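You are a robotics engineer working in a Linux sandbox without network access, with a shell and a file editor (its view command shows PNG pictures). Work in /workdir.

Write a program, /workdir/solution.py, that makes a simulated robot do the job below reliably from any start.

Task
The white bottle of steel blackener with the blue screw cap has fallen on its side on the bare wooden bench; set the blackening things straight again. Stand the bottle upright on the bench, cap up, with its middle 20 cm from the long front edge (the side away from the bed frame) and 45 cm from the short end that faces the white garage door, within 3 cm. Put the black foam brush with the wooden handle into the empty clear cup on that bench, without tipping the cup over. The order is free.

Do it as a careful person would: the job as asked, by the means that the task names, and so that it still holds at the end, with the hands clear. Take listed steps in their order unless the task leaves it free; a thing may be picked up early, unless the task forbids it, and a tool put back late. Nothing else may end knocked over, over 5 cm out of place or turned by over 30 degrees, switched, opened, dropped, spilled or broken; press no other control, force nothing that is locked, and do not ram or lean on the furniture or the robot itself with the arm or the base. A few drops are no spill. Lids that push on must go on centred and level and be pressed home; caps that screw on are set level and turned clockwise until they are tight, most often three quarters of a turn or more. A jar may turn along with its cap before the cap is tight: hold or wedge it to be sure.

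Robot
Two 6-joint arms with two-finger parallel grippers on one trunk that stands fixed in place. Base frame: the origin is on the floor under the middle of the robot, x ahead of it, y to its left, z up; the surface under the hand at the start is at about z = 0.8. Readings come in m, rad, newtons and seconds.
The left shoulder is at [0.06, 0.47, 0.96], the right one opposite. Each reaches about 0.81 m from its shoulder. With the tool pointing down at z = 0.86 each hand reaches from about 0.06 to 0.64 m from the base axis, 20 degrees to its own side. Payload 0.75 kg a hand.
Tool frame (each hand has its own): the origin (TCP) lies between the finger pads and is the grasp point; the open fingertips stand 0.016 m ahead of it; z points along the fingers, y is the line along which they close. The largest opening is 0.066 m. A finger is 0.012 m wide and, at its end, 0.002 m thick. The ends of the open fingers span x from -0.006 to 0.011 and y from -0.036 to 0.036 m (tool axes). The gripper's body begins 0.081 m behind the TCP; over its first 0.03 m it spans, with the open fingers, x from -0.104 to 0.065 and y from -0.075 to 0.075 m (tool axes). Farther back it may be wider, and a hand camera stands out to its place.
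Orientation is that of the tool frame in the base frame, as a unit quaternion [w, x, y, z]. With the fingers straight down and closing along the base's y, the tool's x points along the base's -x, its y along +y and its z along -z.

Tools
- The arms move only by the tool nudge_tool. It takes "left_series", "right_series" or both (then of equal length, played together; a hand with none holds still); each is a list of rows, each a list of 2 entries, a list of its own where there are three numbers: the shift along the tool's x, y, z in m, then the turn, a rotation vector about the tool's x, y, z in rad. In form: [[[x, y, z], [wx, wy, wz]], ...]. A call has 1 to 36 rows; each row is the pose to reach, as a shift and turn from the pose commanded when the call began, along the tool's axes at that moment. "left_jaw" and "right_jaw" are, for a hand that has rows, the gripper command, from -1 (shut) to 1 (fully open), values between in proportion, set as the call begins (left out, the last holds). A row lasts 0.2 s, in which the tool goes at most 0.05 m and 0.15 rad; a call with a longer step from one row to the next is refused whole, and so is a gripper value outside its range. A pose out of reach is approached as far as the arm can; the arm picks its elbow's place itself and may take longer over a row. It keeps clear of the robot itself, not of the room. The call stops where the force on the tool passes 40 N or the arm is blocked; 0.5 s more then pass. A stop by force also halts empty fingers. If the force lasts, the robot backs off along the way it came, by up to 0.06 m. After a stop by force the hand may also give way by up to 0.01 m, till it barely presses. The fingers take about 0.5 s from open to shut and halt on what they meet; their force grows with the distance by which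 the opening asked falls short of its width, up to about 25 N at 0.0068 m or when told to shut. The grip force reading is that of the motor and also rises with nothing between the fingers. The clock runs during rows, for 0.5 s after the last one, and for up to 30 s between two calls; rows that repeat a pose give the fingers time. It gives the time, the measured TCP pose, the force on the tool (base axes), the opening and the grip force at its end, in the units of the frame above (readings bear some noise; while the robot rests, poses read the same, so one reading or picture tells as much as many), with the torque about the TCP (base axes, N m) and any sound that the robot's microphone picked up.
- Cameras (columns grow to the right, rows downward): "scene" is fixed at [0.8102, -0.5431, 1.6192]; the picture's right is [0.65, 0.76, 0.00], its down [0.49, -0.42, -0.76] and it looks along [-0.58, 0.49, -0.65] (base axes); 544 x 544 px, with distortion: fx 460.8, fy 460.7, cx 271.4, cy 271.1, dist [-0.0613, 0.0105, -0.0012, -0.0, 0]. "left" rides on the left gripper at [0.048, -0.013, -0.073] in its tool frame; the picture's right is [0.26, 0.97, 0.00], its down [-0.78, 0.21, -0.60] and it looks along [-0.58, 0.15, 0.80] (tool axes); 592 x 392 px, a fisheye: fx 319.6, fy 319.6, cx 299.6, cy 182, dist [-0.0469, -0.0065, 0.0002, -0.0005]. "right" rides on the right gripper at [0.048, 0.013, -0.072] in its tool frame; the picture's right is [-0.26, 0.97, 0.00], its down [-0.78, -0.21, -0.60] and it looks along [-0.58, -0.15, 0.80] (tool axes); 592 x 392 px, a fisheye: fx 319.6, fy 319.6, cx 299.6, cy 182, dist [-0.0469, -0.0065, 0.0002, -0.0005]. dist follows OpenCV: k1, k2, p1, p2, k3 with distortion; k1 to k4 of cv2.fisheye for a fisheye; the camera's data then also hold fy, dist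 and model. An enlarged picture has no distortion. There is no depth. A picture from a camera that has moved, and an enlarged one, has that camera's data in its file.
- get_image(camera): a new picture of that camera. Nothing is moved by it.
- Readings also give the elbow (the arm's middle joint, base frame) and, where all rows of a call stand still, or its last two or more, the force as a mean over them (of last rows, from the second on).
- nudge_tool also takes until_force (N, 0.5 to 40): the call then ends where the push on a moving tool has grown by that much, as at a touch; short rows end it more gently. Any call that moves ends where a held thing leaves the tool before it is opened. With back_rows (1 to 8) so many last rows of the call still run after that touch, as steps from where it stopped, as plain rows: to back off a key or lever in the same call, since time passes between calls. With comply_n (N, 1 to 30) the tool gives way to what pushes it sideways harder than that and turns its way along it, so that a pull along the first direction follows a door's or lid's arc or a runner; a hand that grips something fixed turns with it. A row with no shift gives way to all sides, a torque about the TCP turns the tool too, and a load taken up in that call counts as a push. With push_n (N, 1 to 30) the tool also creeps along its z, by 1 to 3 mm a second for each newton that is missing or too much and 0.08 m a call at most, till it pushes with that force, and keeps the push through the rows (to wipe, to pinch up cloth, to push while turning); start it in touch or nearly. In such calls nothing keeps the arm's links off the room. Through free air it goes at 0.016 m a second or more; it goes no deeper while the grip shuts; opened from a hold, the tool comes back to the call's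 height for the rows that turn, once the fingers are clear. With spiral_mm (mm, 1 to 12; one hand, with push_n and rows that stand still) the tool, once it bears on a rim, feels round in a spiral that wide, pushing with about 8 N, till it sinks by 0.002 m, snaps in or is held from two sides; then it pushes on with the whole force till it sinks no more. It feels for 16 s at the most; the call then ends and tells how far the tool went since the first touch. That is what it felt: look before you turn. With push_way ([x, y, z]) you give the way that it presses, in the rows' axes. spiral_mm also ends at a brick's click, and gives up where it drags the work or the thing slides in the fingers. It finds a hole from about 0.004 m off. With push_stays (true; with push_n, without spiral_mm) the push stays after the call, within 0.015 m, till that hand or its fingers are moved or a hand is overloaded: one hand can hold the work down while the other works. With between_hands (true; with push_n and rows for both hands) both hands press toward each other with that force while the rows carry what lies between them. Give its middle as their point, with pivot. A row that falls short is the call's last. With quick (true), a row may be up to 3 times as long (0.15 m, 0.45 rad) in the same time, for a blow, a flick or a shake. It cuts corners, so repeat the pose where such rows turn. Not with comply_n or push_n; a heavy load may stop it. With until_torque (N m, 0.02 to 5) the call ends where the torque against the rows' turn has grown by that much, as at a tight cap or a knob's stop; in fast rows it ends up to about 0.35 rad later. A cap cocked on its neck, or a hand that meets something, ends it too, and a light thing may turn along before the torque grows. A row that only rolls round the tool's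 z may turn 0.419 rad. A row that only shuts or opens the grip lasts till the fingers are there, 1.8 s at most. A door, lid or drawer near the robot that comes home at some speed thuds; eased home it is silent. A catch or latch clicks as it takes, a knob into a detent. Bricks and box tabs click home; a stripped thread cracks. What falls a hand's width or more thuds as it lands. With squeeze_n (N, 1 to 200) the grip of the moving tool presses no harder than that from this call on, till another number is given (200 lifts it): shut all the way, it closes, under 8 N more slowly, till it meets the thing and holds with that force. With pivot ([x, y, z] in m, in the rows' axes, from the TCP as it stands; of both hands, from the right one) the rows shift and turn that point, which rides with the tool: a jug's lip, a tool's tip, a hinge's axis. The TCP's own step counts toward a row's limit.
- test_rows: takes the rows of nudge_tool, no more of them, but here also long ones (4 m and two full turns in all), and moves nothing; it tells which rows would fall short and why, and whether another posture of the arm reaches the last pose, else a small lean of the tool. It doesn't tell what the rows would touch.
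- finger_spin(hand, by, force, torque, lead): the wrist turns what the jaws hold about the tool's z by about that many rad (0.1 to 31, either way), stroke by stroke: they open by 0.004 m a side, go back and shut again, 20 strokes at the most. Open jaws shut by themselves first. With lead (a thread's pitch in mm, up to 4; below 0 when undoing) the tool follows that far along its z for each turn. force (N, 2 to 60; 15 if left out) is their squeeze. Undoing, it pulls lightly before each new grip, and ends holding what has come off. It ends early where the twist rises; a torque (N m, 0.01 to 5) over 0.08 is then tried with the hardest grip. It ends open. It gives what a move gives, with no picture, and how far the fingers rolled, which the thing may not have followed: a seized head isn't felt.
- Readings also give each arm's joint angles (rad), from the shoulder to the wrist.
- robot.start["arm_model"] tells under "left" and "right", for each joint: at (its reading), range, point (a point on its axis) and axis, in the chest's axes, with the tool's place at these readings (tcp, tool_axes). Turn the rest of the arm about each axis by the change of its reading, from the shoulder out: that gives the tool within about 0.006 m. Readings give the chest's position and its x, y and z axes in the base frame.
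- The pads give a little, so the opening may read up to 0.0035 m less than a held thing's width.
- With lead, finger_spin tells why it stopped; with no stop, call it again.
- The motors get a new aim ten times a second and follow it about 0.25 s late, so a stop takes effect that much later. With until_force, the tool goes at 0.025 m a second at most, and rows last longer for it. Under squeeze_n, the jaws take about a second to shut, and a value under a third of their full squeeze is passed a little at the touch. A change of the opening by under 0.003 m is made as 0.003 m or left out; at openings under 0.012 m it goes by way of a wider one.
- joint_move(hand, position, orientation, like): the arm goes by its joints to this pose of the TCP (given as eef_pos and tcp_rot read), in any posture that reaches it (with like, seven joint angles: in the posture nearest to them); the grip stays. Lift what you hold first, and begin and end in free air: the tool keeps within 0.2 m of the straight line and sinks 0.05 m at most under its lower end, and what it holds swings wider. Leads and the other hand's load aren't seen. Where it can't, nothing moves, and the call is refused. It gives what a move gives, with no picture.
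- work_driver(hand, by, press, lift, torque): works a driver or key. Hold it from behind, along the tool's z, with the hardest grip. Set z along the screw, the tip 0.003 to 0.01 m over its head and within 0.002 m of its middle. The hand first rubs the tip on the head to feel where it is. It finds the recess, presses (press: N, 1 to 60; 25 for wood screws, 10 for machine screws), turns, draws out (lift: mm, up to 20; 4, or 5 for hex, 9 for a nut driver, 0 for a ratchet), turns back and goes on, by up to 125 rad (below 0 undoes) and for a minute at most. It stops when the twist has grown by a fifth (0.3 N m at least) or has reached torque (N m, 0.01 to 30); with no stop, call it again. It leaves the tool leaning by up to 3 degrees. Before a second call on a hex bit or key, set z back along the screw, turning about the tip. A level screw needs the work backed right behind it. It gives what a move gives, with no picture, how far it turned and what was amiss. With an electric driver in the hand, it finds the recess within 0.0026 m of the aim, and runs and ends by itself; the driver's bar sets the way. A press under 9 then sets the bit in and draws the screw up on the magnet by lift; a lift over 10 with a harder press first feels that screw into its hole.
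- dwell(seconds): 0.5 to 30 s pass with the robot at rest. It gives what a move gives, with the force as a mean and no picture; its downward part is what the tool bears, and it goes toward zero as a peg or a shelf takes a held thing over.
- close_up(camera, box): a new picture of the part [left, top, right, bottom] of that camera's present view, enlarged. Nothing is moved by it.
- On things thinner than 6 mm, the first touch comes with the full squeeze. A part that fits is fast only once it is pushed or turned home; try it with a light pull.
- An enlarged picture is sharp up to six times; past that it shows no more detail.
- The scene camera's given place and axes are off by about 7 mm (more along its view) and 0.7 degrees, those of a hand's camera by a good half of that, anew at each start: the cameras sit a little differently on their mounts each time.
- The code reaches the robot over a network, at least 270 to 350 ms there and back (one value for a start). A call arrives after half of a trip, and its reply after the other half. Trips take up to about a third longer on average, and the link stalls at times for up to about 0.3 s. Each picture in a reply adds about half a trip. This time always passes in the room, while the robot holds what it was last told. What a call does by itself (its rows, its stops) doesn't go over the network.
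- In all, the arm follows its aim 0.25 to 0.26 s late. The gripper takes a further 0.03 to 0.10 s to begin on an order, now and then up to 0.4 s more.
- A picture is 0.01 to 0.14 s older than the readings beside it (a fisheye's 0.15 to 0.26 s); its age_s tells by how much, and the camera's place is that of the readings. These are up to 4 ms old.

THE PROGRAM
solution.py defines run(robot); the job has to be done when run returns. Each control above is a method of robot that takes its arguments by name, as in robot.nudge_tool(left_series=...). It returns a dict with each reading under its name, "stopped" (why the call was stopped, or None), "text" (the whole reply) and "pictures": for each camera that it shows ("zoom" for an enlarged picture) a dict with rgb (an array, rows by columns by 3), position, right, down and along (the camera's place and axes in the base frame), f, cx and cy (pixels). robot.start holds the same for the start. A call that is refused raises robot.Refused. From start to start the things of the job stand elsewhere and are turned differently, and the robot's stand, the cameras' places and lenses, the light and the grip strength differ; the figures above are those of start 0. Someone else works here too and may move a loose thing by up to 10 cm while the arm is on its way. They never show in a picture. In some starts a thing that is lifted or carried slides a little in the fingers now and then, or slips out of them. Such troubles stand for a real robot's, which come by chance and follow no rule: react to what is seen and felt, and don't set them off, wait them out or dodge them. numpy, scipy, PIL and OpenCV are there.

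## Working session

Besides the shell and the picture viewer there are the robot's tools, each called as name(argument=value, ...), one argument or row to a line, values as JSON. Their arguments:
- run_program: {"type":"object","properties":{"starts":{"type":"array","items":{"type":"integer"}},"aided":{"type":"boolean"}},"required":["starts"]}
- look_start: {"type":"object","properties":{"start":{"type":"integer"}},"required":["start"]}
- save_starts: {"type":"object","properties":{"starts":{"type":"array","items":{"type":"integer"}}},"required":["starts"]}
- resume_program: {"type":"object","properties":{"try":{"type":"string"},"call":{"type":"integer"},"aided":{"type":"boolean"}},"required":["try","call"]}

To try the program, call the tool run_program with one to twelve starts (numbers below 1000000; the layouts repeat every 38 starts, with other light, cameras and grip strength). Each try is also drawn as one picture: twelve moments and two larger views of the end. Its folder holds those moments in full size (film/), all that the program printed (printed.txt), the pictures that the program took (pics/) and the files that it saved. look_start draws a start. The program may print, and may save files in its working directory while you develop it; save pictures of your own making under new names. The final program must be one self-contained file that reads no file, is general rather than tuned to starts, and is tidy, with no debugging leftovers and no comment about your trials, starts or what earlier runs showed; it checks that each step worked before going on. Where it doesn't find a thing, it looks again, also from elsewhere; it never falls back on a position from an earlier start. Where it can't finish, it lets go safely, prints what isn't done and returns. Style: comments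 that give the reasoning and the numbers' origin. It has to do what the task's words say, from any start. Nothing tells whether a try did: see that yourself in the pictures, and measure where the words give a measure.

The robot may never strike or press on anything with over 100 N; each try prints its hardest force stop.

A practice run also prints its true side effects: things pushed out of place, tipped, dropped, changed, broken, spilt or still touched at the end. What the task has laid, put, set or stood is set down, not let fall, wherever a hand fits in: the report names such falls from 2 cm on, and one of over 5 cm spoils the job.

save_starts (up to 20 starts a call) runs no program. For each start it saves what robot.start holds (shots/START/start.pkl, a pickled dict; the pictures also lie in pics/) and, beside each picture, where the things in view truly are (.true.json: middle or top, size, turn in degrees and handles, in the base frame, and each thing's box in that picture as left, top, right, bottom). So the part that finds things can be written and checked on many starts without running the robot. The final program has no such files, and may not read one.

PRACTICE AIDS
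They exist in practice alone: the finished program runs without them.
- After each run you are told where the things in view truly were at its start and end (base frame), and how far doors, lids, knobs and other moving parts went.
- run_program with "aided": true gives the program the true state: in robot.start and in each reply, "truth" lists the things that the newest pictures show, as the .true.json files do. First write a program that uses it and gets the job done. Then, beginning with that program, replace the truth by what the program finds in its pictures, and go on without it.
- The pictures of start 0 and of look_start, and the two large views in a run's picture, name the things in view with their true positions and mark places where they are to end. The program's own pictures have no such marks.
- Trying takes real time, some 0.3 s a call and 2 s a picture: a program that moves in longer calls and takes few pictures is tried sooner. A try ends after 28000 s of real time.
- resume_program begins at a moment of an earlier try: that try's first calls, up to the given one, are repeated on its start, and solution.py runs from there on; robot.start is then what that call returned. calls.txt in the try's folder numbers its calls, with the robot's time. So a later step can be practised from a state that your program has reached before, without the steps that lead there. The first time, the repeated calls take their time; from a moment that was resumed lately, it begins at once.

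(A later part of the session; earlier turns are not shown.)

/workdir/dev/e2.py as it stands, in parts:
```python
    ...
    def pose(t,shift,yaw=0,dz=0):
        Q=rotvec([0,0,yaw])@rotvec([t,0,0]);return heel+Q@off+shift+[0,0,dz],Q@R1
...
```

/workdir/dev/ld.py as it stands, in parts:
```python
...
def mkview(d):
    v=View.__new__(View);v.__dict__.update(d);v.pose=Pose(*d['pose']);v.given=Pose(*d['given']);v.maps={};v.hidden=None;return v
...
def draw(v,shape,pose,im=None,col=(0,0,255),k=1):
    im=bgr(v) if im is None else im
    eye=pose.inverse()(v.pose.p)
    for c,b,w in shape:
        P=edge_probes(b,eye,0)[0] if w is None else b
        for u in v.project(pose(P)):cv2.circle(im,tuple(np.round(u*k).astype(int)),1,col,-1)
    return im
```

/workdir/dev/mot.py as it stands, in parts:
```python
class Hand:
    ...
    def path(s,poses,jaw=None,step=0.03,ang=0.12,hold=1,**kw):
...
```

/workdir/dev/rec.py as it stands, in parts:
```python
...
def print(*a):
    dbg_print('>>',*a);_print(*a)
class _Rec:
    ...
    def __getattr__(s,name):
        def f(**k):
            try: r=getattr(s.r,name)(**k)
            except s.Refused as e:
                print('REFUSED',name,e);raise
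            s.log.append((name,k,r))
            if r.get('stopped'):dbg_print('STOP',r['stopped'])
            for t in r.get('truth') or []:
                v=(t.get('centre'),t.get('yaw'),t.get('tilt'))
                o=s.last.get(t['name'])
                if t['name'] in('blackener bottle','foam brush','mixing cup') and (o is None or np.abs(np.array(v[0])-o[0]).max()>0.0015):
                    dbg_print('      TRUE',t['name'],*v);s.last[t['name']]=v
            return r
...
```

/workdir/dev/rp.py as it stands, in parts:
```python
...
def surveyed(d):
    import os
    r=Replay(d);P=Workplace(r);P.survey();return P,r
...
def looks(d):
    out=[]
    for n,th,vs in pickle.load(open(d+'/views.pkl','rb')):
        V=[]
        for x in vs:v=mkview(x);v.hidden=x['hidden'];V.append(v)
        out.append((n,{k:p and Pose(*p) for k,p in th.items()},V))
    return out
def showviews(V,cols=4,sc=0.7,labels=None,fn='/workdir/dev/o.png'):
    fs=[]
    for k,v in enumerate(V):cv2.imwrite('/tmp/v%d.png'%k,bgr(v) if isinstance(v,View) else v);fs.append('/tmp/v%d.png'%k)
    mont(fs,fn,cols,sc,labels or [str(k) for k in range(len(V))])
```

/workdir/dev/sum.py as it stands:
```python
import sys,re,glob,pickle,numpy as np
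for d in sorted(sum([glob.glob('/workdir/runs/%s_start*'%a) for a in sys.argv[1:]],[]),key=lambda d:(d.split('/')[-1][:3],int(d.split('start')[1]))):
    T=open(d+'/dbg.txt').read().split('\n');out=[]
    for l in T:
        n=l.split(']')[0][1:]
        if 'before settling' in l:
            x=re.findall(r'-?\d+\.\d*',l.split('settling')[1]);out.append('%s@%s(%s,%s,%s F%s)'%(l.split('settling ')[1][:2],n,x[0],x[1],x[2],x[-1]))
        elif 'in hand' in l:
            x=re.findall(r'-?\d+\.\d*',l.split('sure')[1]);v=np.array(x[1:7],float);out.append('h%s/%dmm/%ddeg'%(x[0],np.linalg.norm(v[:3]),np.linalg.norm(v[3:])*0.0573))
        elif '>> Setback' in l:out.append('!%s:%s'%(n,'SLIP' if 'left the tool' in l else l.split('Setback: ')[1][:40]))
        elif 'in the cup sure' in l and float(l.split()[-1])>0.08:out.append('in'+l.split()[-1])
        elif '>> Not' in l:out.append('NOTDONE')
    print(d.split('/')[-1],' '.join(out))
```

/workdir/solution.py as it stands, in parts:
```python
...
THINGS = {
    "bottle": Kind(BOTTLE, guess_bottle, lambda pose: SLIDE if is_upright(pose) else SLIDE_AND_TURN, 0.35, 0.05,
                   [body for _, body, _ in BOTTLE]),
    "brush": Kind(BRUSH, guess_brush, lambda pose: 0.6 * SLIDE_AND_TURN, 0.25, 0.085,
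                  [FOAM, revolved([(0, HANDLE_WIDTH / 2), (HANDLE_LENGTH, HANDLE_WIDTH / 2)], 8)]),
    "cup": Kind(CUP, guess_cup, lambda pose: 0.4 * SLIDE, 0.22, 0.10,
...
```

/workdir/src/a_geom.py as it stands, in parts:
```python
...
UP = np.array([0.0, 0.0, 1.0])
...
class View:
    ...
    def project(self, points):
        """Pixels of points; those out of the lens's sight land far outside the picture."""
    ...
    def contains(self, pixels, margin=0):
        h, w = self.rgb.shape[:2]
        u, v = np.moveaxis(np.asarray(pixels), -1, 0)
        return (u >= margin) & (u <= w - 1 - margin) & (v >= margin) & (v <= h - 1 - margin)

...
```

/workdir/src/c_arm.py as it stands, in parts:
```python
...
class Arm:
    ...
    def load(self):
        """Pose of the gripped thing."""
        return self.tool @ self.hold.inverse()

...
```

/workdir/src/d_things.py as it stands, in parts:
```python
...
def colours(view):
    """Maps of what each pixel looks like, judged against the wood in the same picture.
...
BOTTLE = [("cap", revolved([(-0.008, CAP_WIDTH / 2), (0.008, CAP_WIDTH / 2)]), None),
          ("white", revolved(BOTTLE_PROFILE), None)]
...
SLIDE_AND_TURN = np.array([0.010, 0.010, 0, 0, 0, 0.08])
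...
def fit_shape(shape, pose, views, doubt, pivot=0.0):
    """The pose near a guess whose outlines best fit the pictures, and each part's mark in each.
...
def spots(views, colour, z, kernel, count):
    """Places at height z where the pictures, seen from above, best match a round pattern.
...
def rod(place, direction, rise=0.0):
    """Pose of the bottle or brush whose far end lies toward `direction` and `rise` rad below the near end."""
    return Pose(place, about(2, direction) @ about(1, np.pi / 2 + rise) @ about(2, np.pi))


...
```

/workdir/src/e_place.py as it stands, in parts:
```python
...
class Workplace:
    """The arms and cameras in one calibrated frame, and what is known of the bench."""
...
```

```bash
cd /workdir; python dev/sum.py 014; ls runs | tail -9; for s in 3 8 10 11 13; do echo start $s; grep "TRUE\|>>\|gap" runs/014_start$s/dbg.txt | grep -v "^\[1\]" | sed 's/       TRUE//;s/blackener //;s/Setback: the robot stopped: stopped//' | cut -c1-62 | paste -sd' ' | cut -c1-2300; done
```

```text
014_start3 bo@44(0.5,0.6,0.3 F4.8) !46:SLIP bo@77(-0.8,0.,-1. F6.5) h0.60/4mm/1deg !109:the brush has been moved br@137(0.7,-0.9,-0.1 F4.7) !139:SLIP br@168(0.5,-1.1,0.3 F3.9) !170:SLIP br@199(-0.6,-0.2,0.5 F5.0) br@243(-0.6,-0.1,1. F3.6) h0.90/1mm/2deg in0.62 in0.66
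014_start7 bo@44(-0.8,-0.1,-0.2 F5.5) !46:SLIP bo@76(-1.2,-0.9,-0.7 F4.5) !78:SLIP
014_start8 bo@45(0.8,0.4,-0.5 F4.6) h0.53/14mm/5deg h0.55/4mm/3deg h0.55/4mm/2deg br@95(0.9,0.6,1.4 F-6.4) !98:SLIP br@128(1.4,0.7,2.3 F1.9) h0.75/4mm/1deg in0.54 in0.53
014_start9 bo@44(-0.3,-0.5,1.9 F4.2) h0.52/3mm/5deg h0.53/3mm/1deg br@90(-0.2,-0.,-0.2 F4.9) !92:SLIP
014_start10 bo@46(0.2,-0.6,-0.6 F3.8) !48:SLIP bo@79(-0.1,-0.2,-0.1 F5.6) h0.55/3mm/4deg h0.55/3mm/2deg br@124(0.5,0.3,2.4 F17.6) h0.66/4mm/2deg h0.64/21mm/2deg h0.57/21mm/2deg h0.65/24mm/1deg h0.62/25mm/3deg h0.65/27mm/4deg !155:the brush did not come over the cup br@193(0.4,-0.4,2.1 F12.2) h0.80/5mm/1deg in0.57 in0.58
014_start11 !44:the bottle has been moved !75:the bottle has been moved bo@105(0.4,0.4,-0.5 F4.7) h0.28/16mm/3deg h0.28/10mm/2deg br@152(0.4,1.9,2. F9.0) br@186(-0.6,-0.4,0.5 F6.5) h0.79/2mm/1deg in0.52
014_start12 bo@44(-0.9,0.7,-0.5 F5.0) h0.55/6mm/4deg h0.58/3mm/1deg br@101(-0.3,0.,1.9 F9.8) h0.74/5mm/1deg in0.49 in0.11
014_start13 !34:no grasp of the bottle's cap is in reach !40:no grasp of the bottle's cap is in reach !47:no grasp of the bottle's cap is in reach !52:no grasp of the bottle's cap is in reach br@83(0.,-0.6,3. F7.1) br@119(0.8,-2.2,1.5 F6.6) !121:SLIP br@151(0.4,-0.,1.5 F10.0) !153:SLIP br@183(1.3,-0.7,1.7 F9.5) h0.51/4mm/3deg in0.60 !206:no grasp of the bottle's cap is in reach !213:no grasp of the bottle's cap is in reach !218:no grasp of the bottle's cap is in reach !223:no grasp of the bottle's cap is in reach in0.62 !242:no grasp of the bottle's cap is in reach in0.63 in0.60 NOTDONE
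013_start7
014_start10
014_start11
014_start12
014_start13
014_start3
014_start7
014_start8
014_start9
start 3
[45]    gap 0.0321 [46] bottle [0.505, 0.268, 0.884] -90.0 0 [46] >>  in row 26 (left hand): the held thing left the tool;  [78]    gap 0.0314 [79] bottle [0.502, 0.299, 0.892] -90.0 1 [83] bottle [0.506, 0.299, 0.889] -90.0 0 [84] bottle [0.507, 0.302, 0.884] -90.0 0 [106] foam brush [0.399, 0.004, 0.808] 123.0 0 [107] foam brush [0.406, 0.023, 0.808] 124.0 0 [109] >> Setback: the brush has been moved [138]    gap 0.0087 [139] foam brush [0.404, 0.024, 0.808] 124.0 0 [139] >>  in row 5 (left hand): the held thing left the tool;  [169]    gap 0.0087 [170] foam brush [0.41, 0.02, 0.808] 124.0 0 [170] >>  in row 5 (left hand): the held thing left the tool;  [200] foam brush [0.408, 0.019, 0.808] 123.0 0 [200]    gap 0.0087 [201] foam brush [0.407, 0.022, 0.857] 123.0 1 [202] foam brush [0.379, 0.043, 0.875] 90.0 2 [203] foam brush [0.375, 0.043, 0.827] 90.0 1 [204] foam brush [0.375, 0.04, 0.808] 90.0 0 [244]    gap 0.0087 [245] foam brush [0.373, 0.04, 0.854] 89.0 1 [246] foam brush [0.474, -0.225, 1.044] 132.0 77 [247] foam brush [0.475, -0.224, 1.034] 140.0 78 [251] foam brush [0.48, -0.223, 1.02] 138.0 78 [252] foam brush [0.48, -0.225, 0.891] 140.0 78 [253] foam brush [0.485, -0.231, 0.888] 137.0 73 [276] >> Done: the bottle stands on its place and the brush is
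start 8
[46]    gap 0.0314 [47] bottle [0.458, 0.32, 0.89] -94.0 3 [51] bottle [0.454, 0.302, 0.893] -95.0 2 [55] bottle [0.452, 0.302, 0.89] -95.0 2 [56] bottle [0.451, 0.302, 0.896] -95.0 2 [60] bottle [0.452, 0.301, 0.885] -96.0 2 [61] bottle [0.449, 0.298, 0.884] -96.0 0 [96] foam brush [0.327, -0.232, 0.808] -95.0 0 [96]    gap 0.0085 [97] foam brush [0.323, -0.233, 0.864] -96.0 1 [98] foam brush [0.336, -0.23, 0.808] -98.0 0 [98] >>  in row 4 (right hand): the held thing left the tool;  [129] foam brush [0.341, -0.231, 0.808] -99.0 0 [129]    gap 0.0085 [130] foam brush [0.337, -0.234, 0.864] -98.0 1 [131] foam brush [0.473, -0.211, 1.034] 138.0 78 [132] foam brush [0.471, -0.212, 1.034] 138.0 77 [135] foam brush [0.473, -0.209, 1.03] 132.0 76 [136] foam brush [0.476, -0.208, 1.014] 144.0 77 [137] foam brush [0.476, -0.208, 1.011] 143.0 77 [138] foam brush [0.473, -0.21, 1.018] 141.0 77 [139] foam brush [0.477, -0.208, 0.903] 136.0 77 [140] foam brush [0.482, -0.215, 0.887] 147.0 70 [140] mixing cup [0.461, -0.2, 0.862] -167.0 0 [161] >> Done: the bottle stands on its place and the brush is
start 10
[47] bottle [0.525, 0.115, 0.835] 1.0 90 [47]    gap 0.0304 [48] bottle [0.506, 0.185, 0.835] -12.0 90 [48] >>  in row 17 (left hand): the held thing left the tool;  [80]    gap 0.0306 [81] bottle [0.5, 0.255, 0.896] -104.0 2 [85] bottle [0.506, 0.255, 0.897] -104.0 3 [89] bottle [0.506, 0.255, 0.885] -105.0 2 [90] bottle [0.508, 0.257, 0.884] -105.0 0 [125]    gap 0.0086 [126] foam brush [0.359, -0.274, 0.86] 57.0 0 [127] foam brush [0.541, -0.161, 1.029] -109.0 82 [128] foam brush [0.544, -0.163, 1.026] -102.0 81 [129] foam brush [0.544, -0.163, 1.03] -98.0 82 [133] foam brush [0.524, -0.159, 1.035] -102.0 80 [137] foam brush [0.522, -0.154, 1.056] -92.0 78 [140] foam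 brush [0.522, -0.154, 1.058] -91.0 78 [141] foam brush [0.515, -0.156, 1.039] -76.0 80 [142] foam brush [0.518, -0.158, 1.035] -77.0 79 [146] foam brush [0.517, -0.152, 1.049] -81.0 78 [147] foam brush [0.516, -0.152, 1.057] -75.0 78 [150] foam brush [0.516, -0.152, 1.059] -74.0 78 [151] foam brush [0.517, -0.157, 1.042] -83.0 80 [152] foam brush [0.519, -0.157, 1.033] -86.0 80 [155] >> Setback: the brush did not come over the cup [156] foam brush [0.518, -0.158, 1.031] -88.0 80 [157] foam brush [0.519, -0.158, 1.049] -94.0 80 [158] foam brush [0.509, -0.396, 0.864] -90.0 5 [159] foam brush [0.51, -0.401, 0.831] -91.0 4 [160] foam brush [0.506, -0.401, 0.821] -91.0 4 [161] foam brush [0.507, -0.402, 0.808] -91.0 0 [194]    gap 0.0086 [195] foam brush [0.504, -0.403, 0.856] -90.0 1 [196] foam brush [0.532, -0.165, 1.039] -87.0 80 [197] foam brush [0.533, -0.164, 1.035] -89.0 80 [201] foam brush [0.531, -0.168, 1.017] -84.0 80 [202] foam brush [0.53, -0.169, 0.892] -86.0 80 [203] foam brush [0.531, -0.157, 0.888] -90.0 72 [228] >> Done: the bottle stands on its place and the brush is
start 11
[44] >> Setback: the bottle has been moved [75] >> Setback: the bottle has been moved [106]    gap 0.032 [107] bottle [0.503, 0.255, 0.885] -107.0 2 [111] bottle [0.506, 0.255, 0.897] -107.0 1 [114] bottle [0.507, 0.254, 0.899] -107.0 1 [115] bottle [0.508, 0.255, 0.892] -107.0 1 [116] bottle [0.513, 0.257, 0.884] -109.0 0 [134] foam brush [0.386, -0.11, 0.808] 110.0 0 [135] foam brush [0.408, -0.157, 0.808] 109.0 0 [153]    gap 0.0087 [154] foam brush [0.409, -0.161, 0.855] 110.0 1 [155] foam brush [0.38, -0.365, 0.875] 89.0 2 [156] foam brush [0.379, -0.367, 0.828] 90.0 0 [157] foam brush [0.379, -0.369, 0.808] 89.0 0 [187] foam brush [0.384, -0.369, 0.808] 89.0 0 [187]    gap 0.0087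 [188] foam brush [0.383, -0.368, 0.865] 89.0 1 [189] foam brush [0.491, -0.214, 1.037] 79.0 102 [193] foam brush [0.493, -0.215, 1.019] 75.0 102 [194] foam brush [0.491, -0.215, 0.894] 77.0 102 [195] foam brush [0.492, -0.228, 0.887] 82.0 109 [217] >> Done: the bottle stands on its place and the brush is
start 13
[34] >> Setback: no grasp of the bottle's cap is in reach [40] >> Setback: no grasp of the bottle's cap is in reach [47] >> Setback: no grasp of the bottle's cap is in reach [52] >> Setback: no grasp of the bottle's cap is in reach [85]    gap 0.0084 [86] foam brush [0.354, -0.016, 0.848] -120.0 1 [87] foam brush [0.378, -0.086, 0.868] -90.0 1 [88] foam brush [0.375, -0.084, 0.834] -90.0 2 [89] foam brush [0.374, -0.087, 0.824] -90.0 0 [90] foam brush [0.377, -0.086, 0.808] -90.0 0 [120] foam brush [0.374, -0.086, 0.808] -89.0 0 [120]    gap 0.0084 [121] foam brush [0.372, -0.076, 0.808] -89.0 0 [121] >>  in row 6 (right hand): the held thing left the tool; [152] foam brush [0.37, -0.076, 0.808] -89.0 0 [152]    gap 0.0084 [153] foam brush [0.366, -0.076, 0.808] -86.0 0 [153] >>  in row 6 (right hand): the held thing left the tool; [184]    gap 0.0084 [185] foam brush [0.362, -0.079, 0.856] -86.0 1 [186] foam brush [0.497, -0.194, 1.04] -66.0 80 [187] foam brush [0.496, -0.194, 1.033] -74.0 80 [191] foam brush [0.499, -0.196, 1.016] -63.0 77 [192] foam brush [0.498, -0.195, 0.89] -63.0 77 [193] foam brush [0.498, -0.191, 0.888] -71.0 74 [206] >> Setback: no grasp of the bottle's cap is in reach [213] >> Setback: no grasp of the bottle's cap is in reach [218] >> Setback: no grasp of the bottle's cap is in reach [223] >> Setback: no grasp of the bottle's cap is in reach [242] >> Setback: no grasp of the bottle's cap is in reach [269] >> Not done: stand the bottle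 on its place.
```

```bash
cd /workdir; for s in 7 9; do ls runs/014_start$s; tail -4 runs/014_start$s/dbg.txt | cut -c1-160; tail -3 runs/014_start$s/printed.txt; tail -2 runs/014_start$s/calls.txt; done; free -m; dmesg 2>/dev/null | tail -5; cat /sys/fs/cgroup/memory.events /sys/fs/cgroup/memory.peak 2>/dev/null; sed -n 1,22p runs/014_start13/dbg.txt | sed 's/array//g' | cut -c1-120
```

```text
dbg.txt
pics
printed.txt
solution.py
[77]    gap 0.0317
[78] STOP stopped in row 23 (left hand): the held thing left the tool; the commanded pose is now the measured one
[78]       TRUE blackener bottle [0.508, 0.255, 0.884] -81.0 0
[78] >> Setback: the robot stopped: stopped in row 23 (left hand): the held thing left the tool; the commanded pose is now the measured one
Setback: the robot stopped: stopped in row 14 (left hand): the held thing left the tool; the commanded pose is now the measured one
Setback: the robot stopped: stopped in row 23 (left hand): the held thing left the tool; the commanded pose is now the measured one
dbg.txt
pics
printed.txt
solution.py
[92]       TRUE foam brush [0.378, -0.148, 0.808] 82.0 0
[92] >> Setback: the robot stopped: stopped in row 5 (right hand): the held thing left the tool; the commanded pose is now the measured one
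[100]    fix left (array([-0.7, -0.5, -2.3,  3.1,  3.4, -3. ]), np.int64(74), 0.6)
[101]    fix right (array([ 0.1, -0. ,  0.6,  0.8, -1.8, -1.5]), np.int64(112), 0.5)
Setback: the robot stopped: stopped in row 5 (right hand): the held thing left the tool; the commanded pose is now the measured one
               total        used        free      shared  buff/cache   available
Mem:            3984         347        3393          13         470        3637
Swap:              0           0           0
[1]       TRUE blackener bottle [0.523, 0.167, 0.835] 1.0 90
[1]       TRUE foam brush [0.358, -0.013, 0.808] -119.0 0
[1]       TRUE mixing cup [0.506, -0.219, 0.862] -82.0 0
[18]    bottle sure 0.21 (([0.533, 0.174, 0.835]), ([-0.22, -0.97,  0.  ]))
[18]    brush sure 0.60 (([0.395, 0.063, 0.808]), ([-0.5 , -0.86,  0.  ]))
[18]    cup sure 0.40 (([ 0.502, -0.215,  0.8  ]), ([0., 0., 1.]))
[18] goal [0.5   0.305 0.8  ]
[22]    fix left (([ 2. , -1.6, -2.2, -0.7, -0.7,  3.8]), np.int64(82), 0.5)
[23]    fix right (([ 0.3,  0.9, -0.8,  0.4,  3.4, -2.8]), np.int64(128), 0.3)
[23]    bottle sure 0.12 (([ 0.608, -0.306,  0.835]), ([0.78, 0.62, 0.  ]))
[27]    fix left (([-0.1,  0.7, -0.7,  0.3,  1.1,  3.8]), np.int64(103), 0.4)
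[28]    fix right (([ 2.2,  1.8,  0.9,  1.2, -0.5,  1.7]), np.int64(105), 0.5)
[28]    bottle sure 0.25 (([0.529, 0.175, 0.835]), ([-0.17, -0.99,  0.  ]))
[32]    fix left (([-0.3,  0.6, -0.3,  2.7,  3.1, -0.6]), np.int64(142), 0.4)
[33]    fix right (([ 1. ,  2.3,  2. ,  2.2, -4.6, -3.3]), np.int64(169), 0.3)
[34]    bottle sure 0.55 (([0.518, 0.247, 0.835]), ([ 0.01, -1.  ,  0.  ]))
[34]    bottle off [ 0.018 -0.057  0.035]
[34] >> Setback: no grasp of the bottle's cap is in reach
[38]    fix left (([-0.5, -0.1, -0.8,  1.6, -2.9,  2.7]), np.int64(172), 0.3)
[39]    fix right (([ 1.3,  1.4,  0.6, -0.4, -0.2,  0.1]), np.int64(160), 0.3)
[40]    bottle sure 0.70 (([0.518, 0.248, 0.835]), ([ 0.02, -1.  ,  0.  ]))
[40]    bottle off [ 0.018 -0.057  0.035]tail: cannot open 'runs/014_start7/calls.txt' for reading: No such file or directory
tail: cannot open 'runs/014_start9/calls.txt' for reading: No such file or directory
```

```bash
cd /workdir; for s in 3 7 8 9 10 11 12 13; do echo $s $(stat -c %y runs/014_start$s/solution.py runs/014_start$s/dbg.txt | cut -c12-19); done; sed -n '/^\[3[0-9]\]/,/^\[44\] >>/p' runs/014_start11/dbg.txt | grep -v fix | sed 's/array//g' | cut -c1-120 | head -12
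cat > dev/t.py <<'E'
exec(open('/workdir/dev/rp.py').read())
V=[];lab=[]
for d,name,ns in(('runs/014_start13','bottle',(23,28)),('runs/014_start11','bottle',(44,110))):
    for n,th,vs in looks(d):
        if n in ns:
            for v in vs[:3 if n!=44 else 2]:V.append(draw(v,THINGS[name].shape,th[name]) if th[name] else v);lab.append(str(n))
showviews(V,4,0.7,lab)
E
python dev/t.py
```

```text
3 20:14:02 20:36:18
7 20:14:02 20:18:45
8 20:14:01 20:32:22
9 20:13:48 20:19:02
10 20:13:48 20:35:31
11 20:14:00 20:34:45
12 20:13:48 20:30:56
13 20:13:49 20:38:22
[31]    bottle sure 0.50 (([0.521, 0.196, 0.835]), ([ 0.02, -1.  ,  0.  ]))
[31]    plan bottle 0.55 left 45.0 True -30.0 1
[35]    bottle sure 0.50 (([0.521, 0.196, 0.835]), ([ 0.01, -1.  ,  0.  ]))
[38]    bottle sure 0.49 (([0.522, 0.196, 0.835]), ([ 0.03, -1.  ,  0.  ]))
[41]    bottle sure 0.41 (([0.522, 0.196, 0.835]), ([ 0.02, -1.  ,  0.  ]))
[44]    bottle sure 0.35 (([0.522, 0.196, 0.835]), ([ 0.02, -1.  ,  0.  ]))
[44]    old place [[0.28, 0.22], [0.33, 0.05]]
[44] >> Setback: the bottle has been moved
```

View /workdir/dev/o.png

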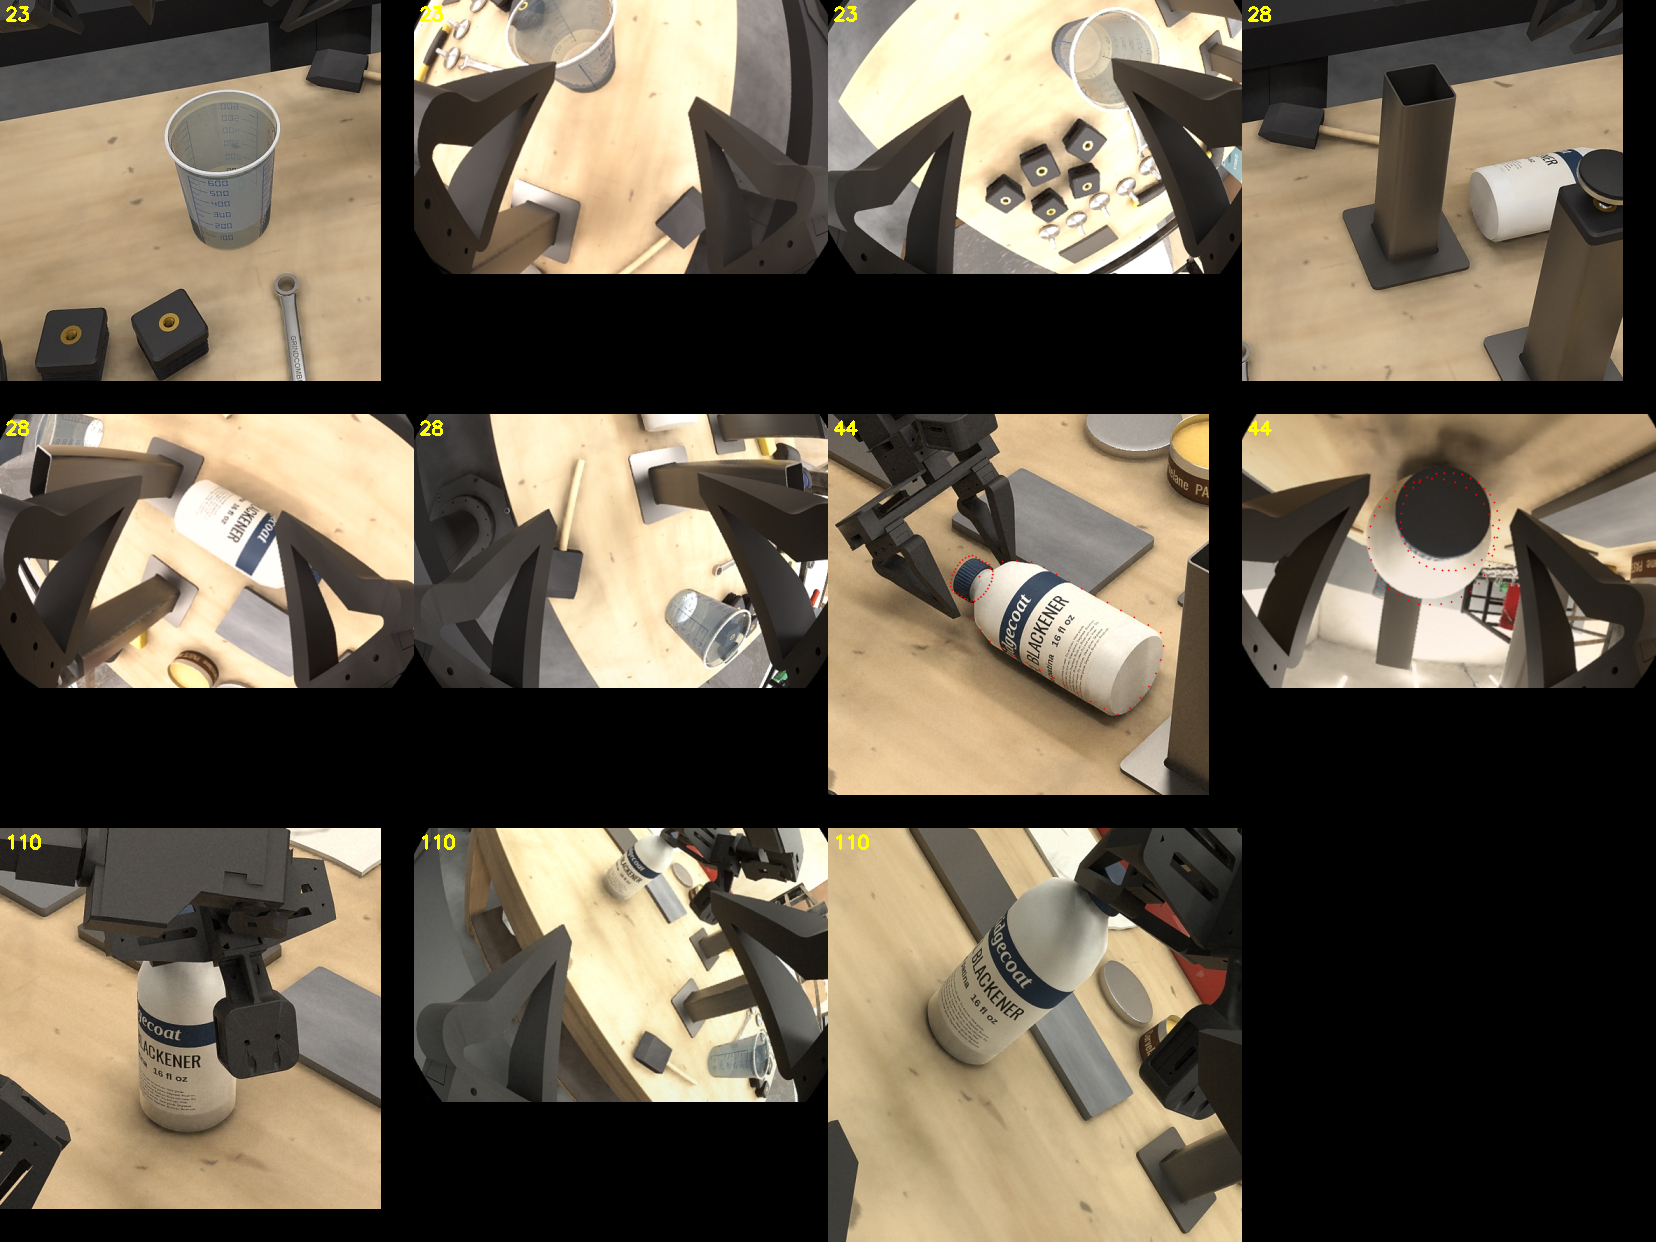

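```bash
cd /workdir; cat >> dev/rp.py <<'E'
def survey_views(d):
    import os
    fn=d+'/sv.pkl'
    if not os.path.exists(fn):
        got=[];loc=Workplace.locate
        class Done(Exception):pass
        def grab(self,name,views):got.append([self.scene]+views);raise Done
        Workplace.locate=grab
        try:surveyed(d)
        except Done:pass
        Workplace.locate=loc
        pickle.dump([dict(rgb=v.rgb,f=v.f,c=v.c,k=v.k,fisheye=v.fisheye,pose=(v.pose.p,v.pose.R),given=(v.given.p,v.given.R),hidden=v.hidden) for v in got[0]],open(fn,'wb'))
    V=[]
    for x in pickle.load(open(fn,'rb')):v=mkview(x);v.hidden=x['hidden'];V.append(v)
    return V
E
cat > dev/t.py <<'E'
exec(open('/workdir/dev/rp.py').read())
V=survey_views('runs/014_start13')[1:]
def cap(r):return (r < 0.012) - 0.1 * ((r > 0.024) & (r < 0.036))
print(spots(V,'blue',0.835,cap,8))
T=rod((0.518,0.247,0.835),-np.pi/2)
print(fit_shape(BOTTLE,T,V,SLIDE_AND_TURN,0.05)[1].round(2))
ims=[]
for v in V:
    u=v.project(T(0.04*UP)).astype(int)
    if v.contains(u):
        c=lambda im:cv2.resize(cv2.getRectSubPix(im,(110,110),tuple(map(float,u))),None,fx=2,fy=2)
        ims.append(np.vstack([c(bgr(v)),c(np.uint8(255*np.dstack([colours(v)[k] for k in('blue','white','cap')])))]))
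showviews(ims,8,0.9)
E
python dev/t.py
```

```text
[[ 0.482  0.203  0.835]
 [ 0.544  0.172  0.835]
 [ 0.538  0.222  0.835]
 [ 0.522  0.262  0.835]
 [ 0.489 -0.228  0.835]]
[[0.28 0.27 0.   0.46 0.   0.78 0.   0.23 0.33 0.  ]
 [0.37 0.23 0.   0.17 0.37 0.77 0.   0.06 0.49 0.24]]
```

View /workdir/dev/o.png

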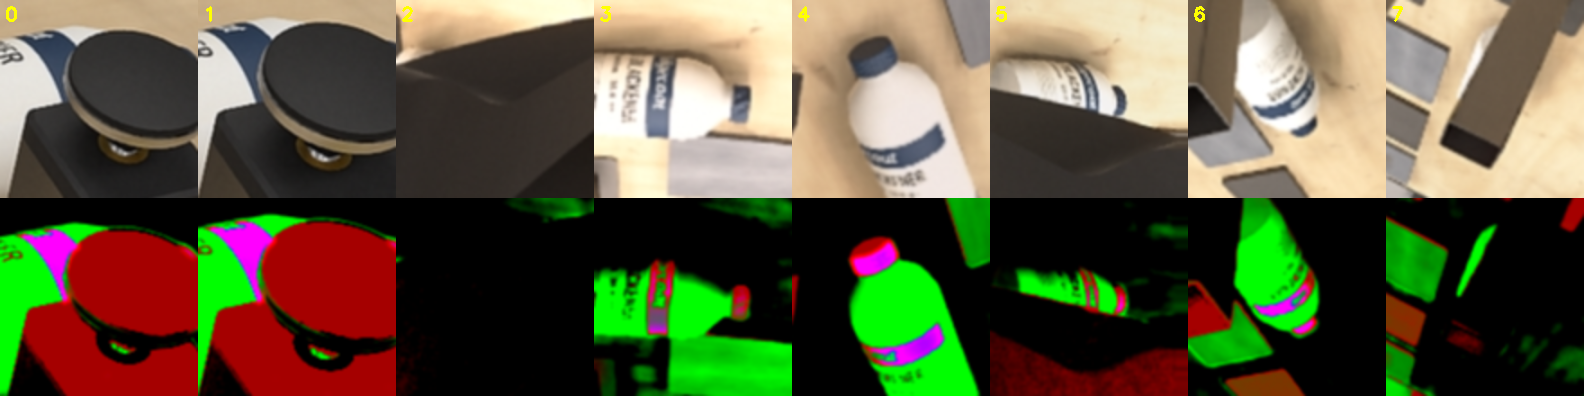

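```bash
cd /workdir; grep "in hand\|over cup\|cup sure" runs/014_start10/dbg.txt | sed 's/array//g' | cut -c1-130 | sed -n 5,24p
cat > dev/t.py <<'E'
exec(open('/workdir/dev/rp.py').read())
V=[];lab=[]
G=pickle.load(open('runs/014_start10/log.pkl','rb'))
for n,th,vs in looks('runs/014_start10'):
    if n in (131,132,135,136):
        for v in vs[:3]:
            V.append(np.hstack([bgr(v),np.uint8(255*np.dstack([colours(v)[k] for k in('black','wood','pitch')]))]));lab.append(str(n))
showviews(V,2,0.7,lab)
E
python dev/t.py
```

```text
[103]    in the cup sure 0.01
[132]    in hand sure 0.66 [ -1.   4.  -2.  28. -24. -13.] [ 0.55  -0.154  1.033] [-0.014 -0.176 -0.984]
[132]    cup sure 0.88 (([ 0.526, -0.169,  0.8  ]), ([0., 0., 1.]))
[132]    over cup [ 19.7  -5.6  -4.   29.1 -25.2 -15. ]
[136]    in hand sure 0.64 [  4.  -8. -20.  35.  38.   1.] [ 0.53  -0.156  1.017] [-0.067 -0.173 -0.983]
[136]    cup sure 0.84 (([ 0.525, -0.168,  0.8  ]), ([0., 0., 1.]))
[136]    over cup [  3.9  -7.7 -19.5  32.6  32.    2.3]
[140]    in hand sure 0.57 [  2.   6.  21. -12.  17.  42.] [ 0.53  -0.147  1.059] [-0.045 -0.221 -0.974]
[140]    cup sure 0.85 (([ 0.525, -0.169,  0.8  ]), ([0., 0., 1.]))
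[140]    over cup [   5.6    4.8   22.3  -16.    16.3 -134.5]
[145]    in hand sure 0.65 [  3.  -7. -23.  24.  17. -10.] [ 0.528 -0.155  1.015] [-0.01  -0.186 -0.983]
[145]    cup sure 0.81 (([ 0.524, -0.168,  0.8  ]), ([0., 0., 1.]))
[145]    over cup [  3.3  -7.5 -22.   23.1   8.1 -11.5]
[150]    in hand sure 0.62 [ -7.   9.  23. -36. -44.  11.] [ 0.522 -0.144  1.06 ] [ 0.047 -0.247 -0.968]
[150]    cup sure 0.82 (([ 0.524, -0.168,  0.8  ]), ([0., 0., 1.]))
[150]    over cup [ -4.4   7.4  23.5 -40.5 -44.7  16.6]
[155]    in hand sure 0.65 [  9.  -8. -25.  38.  71. -31.] [ 0.528 -0.154  1.012] [-0.072 -0.171 -0.983]
[155]    cup sure 0.79 (([ 0.523, -0.168,  0.8  ]), ([0., 0., 1.]))
[155]    over cup [   9.5   62.3  -19.5 -382.7   72.6  -18.7]
[171]    cup sure 0.68 (([ 0.539, -0.18 ,  0.8  ]), ([0., 0., 1.]))
```

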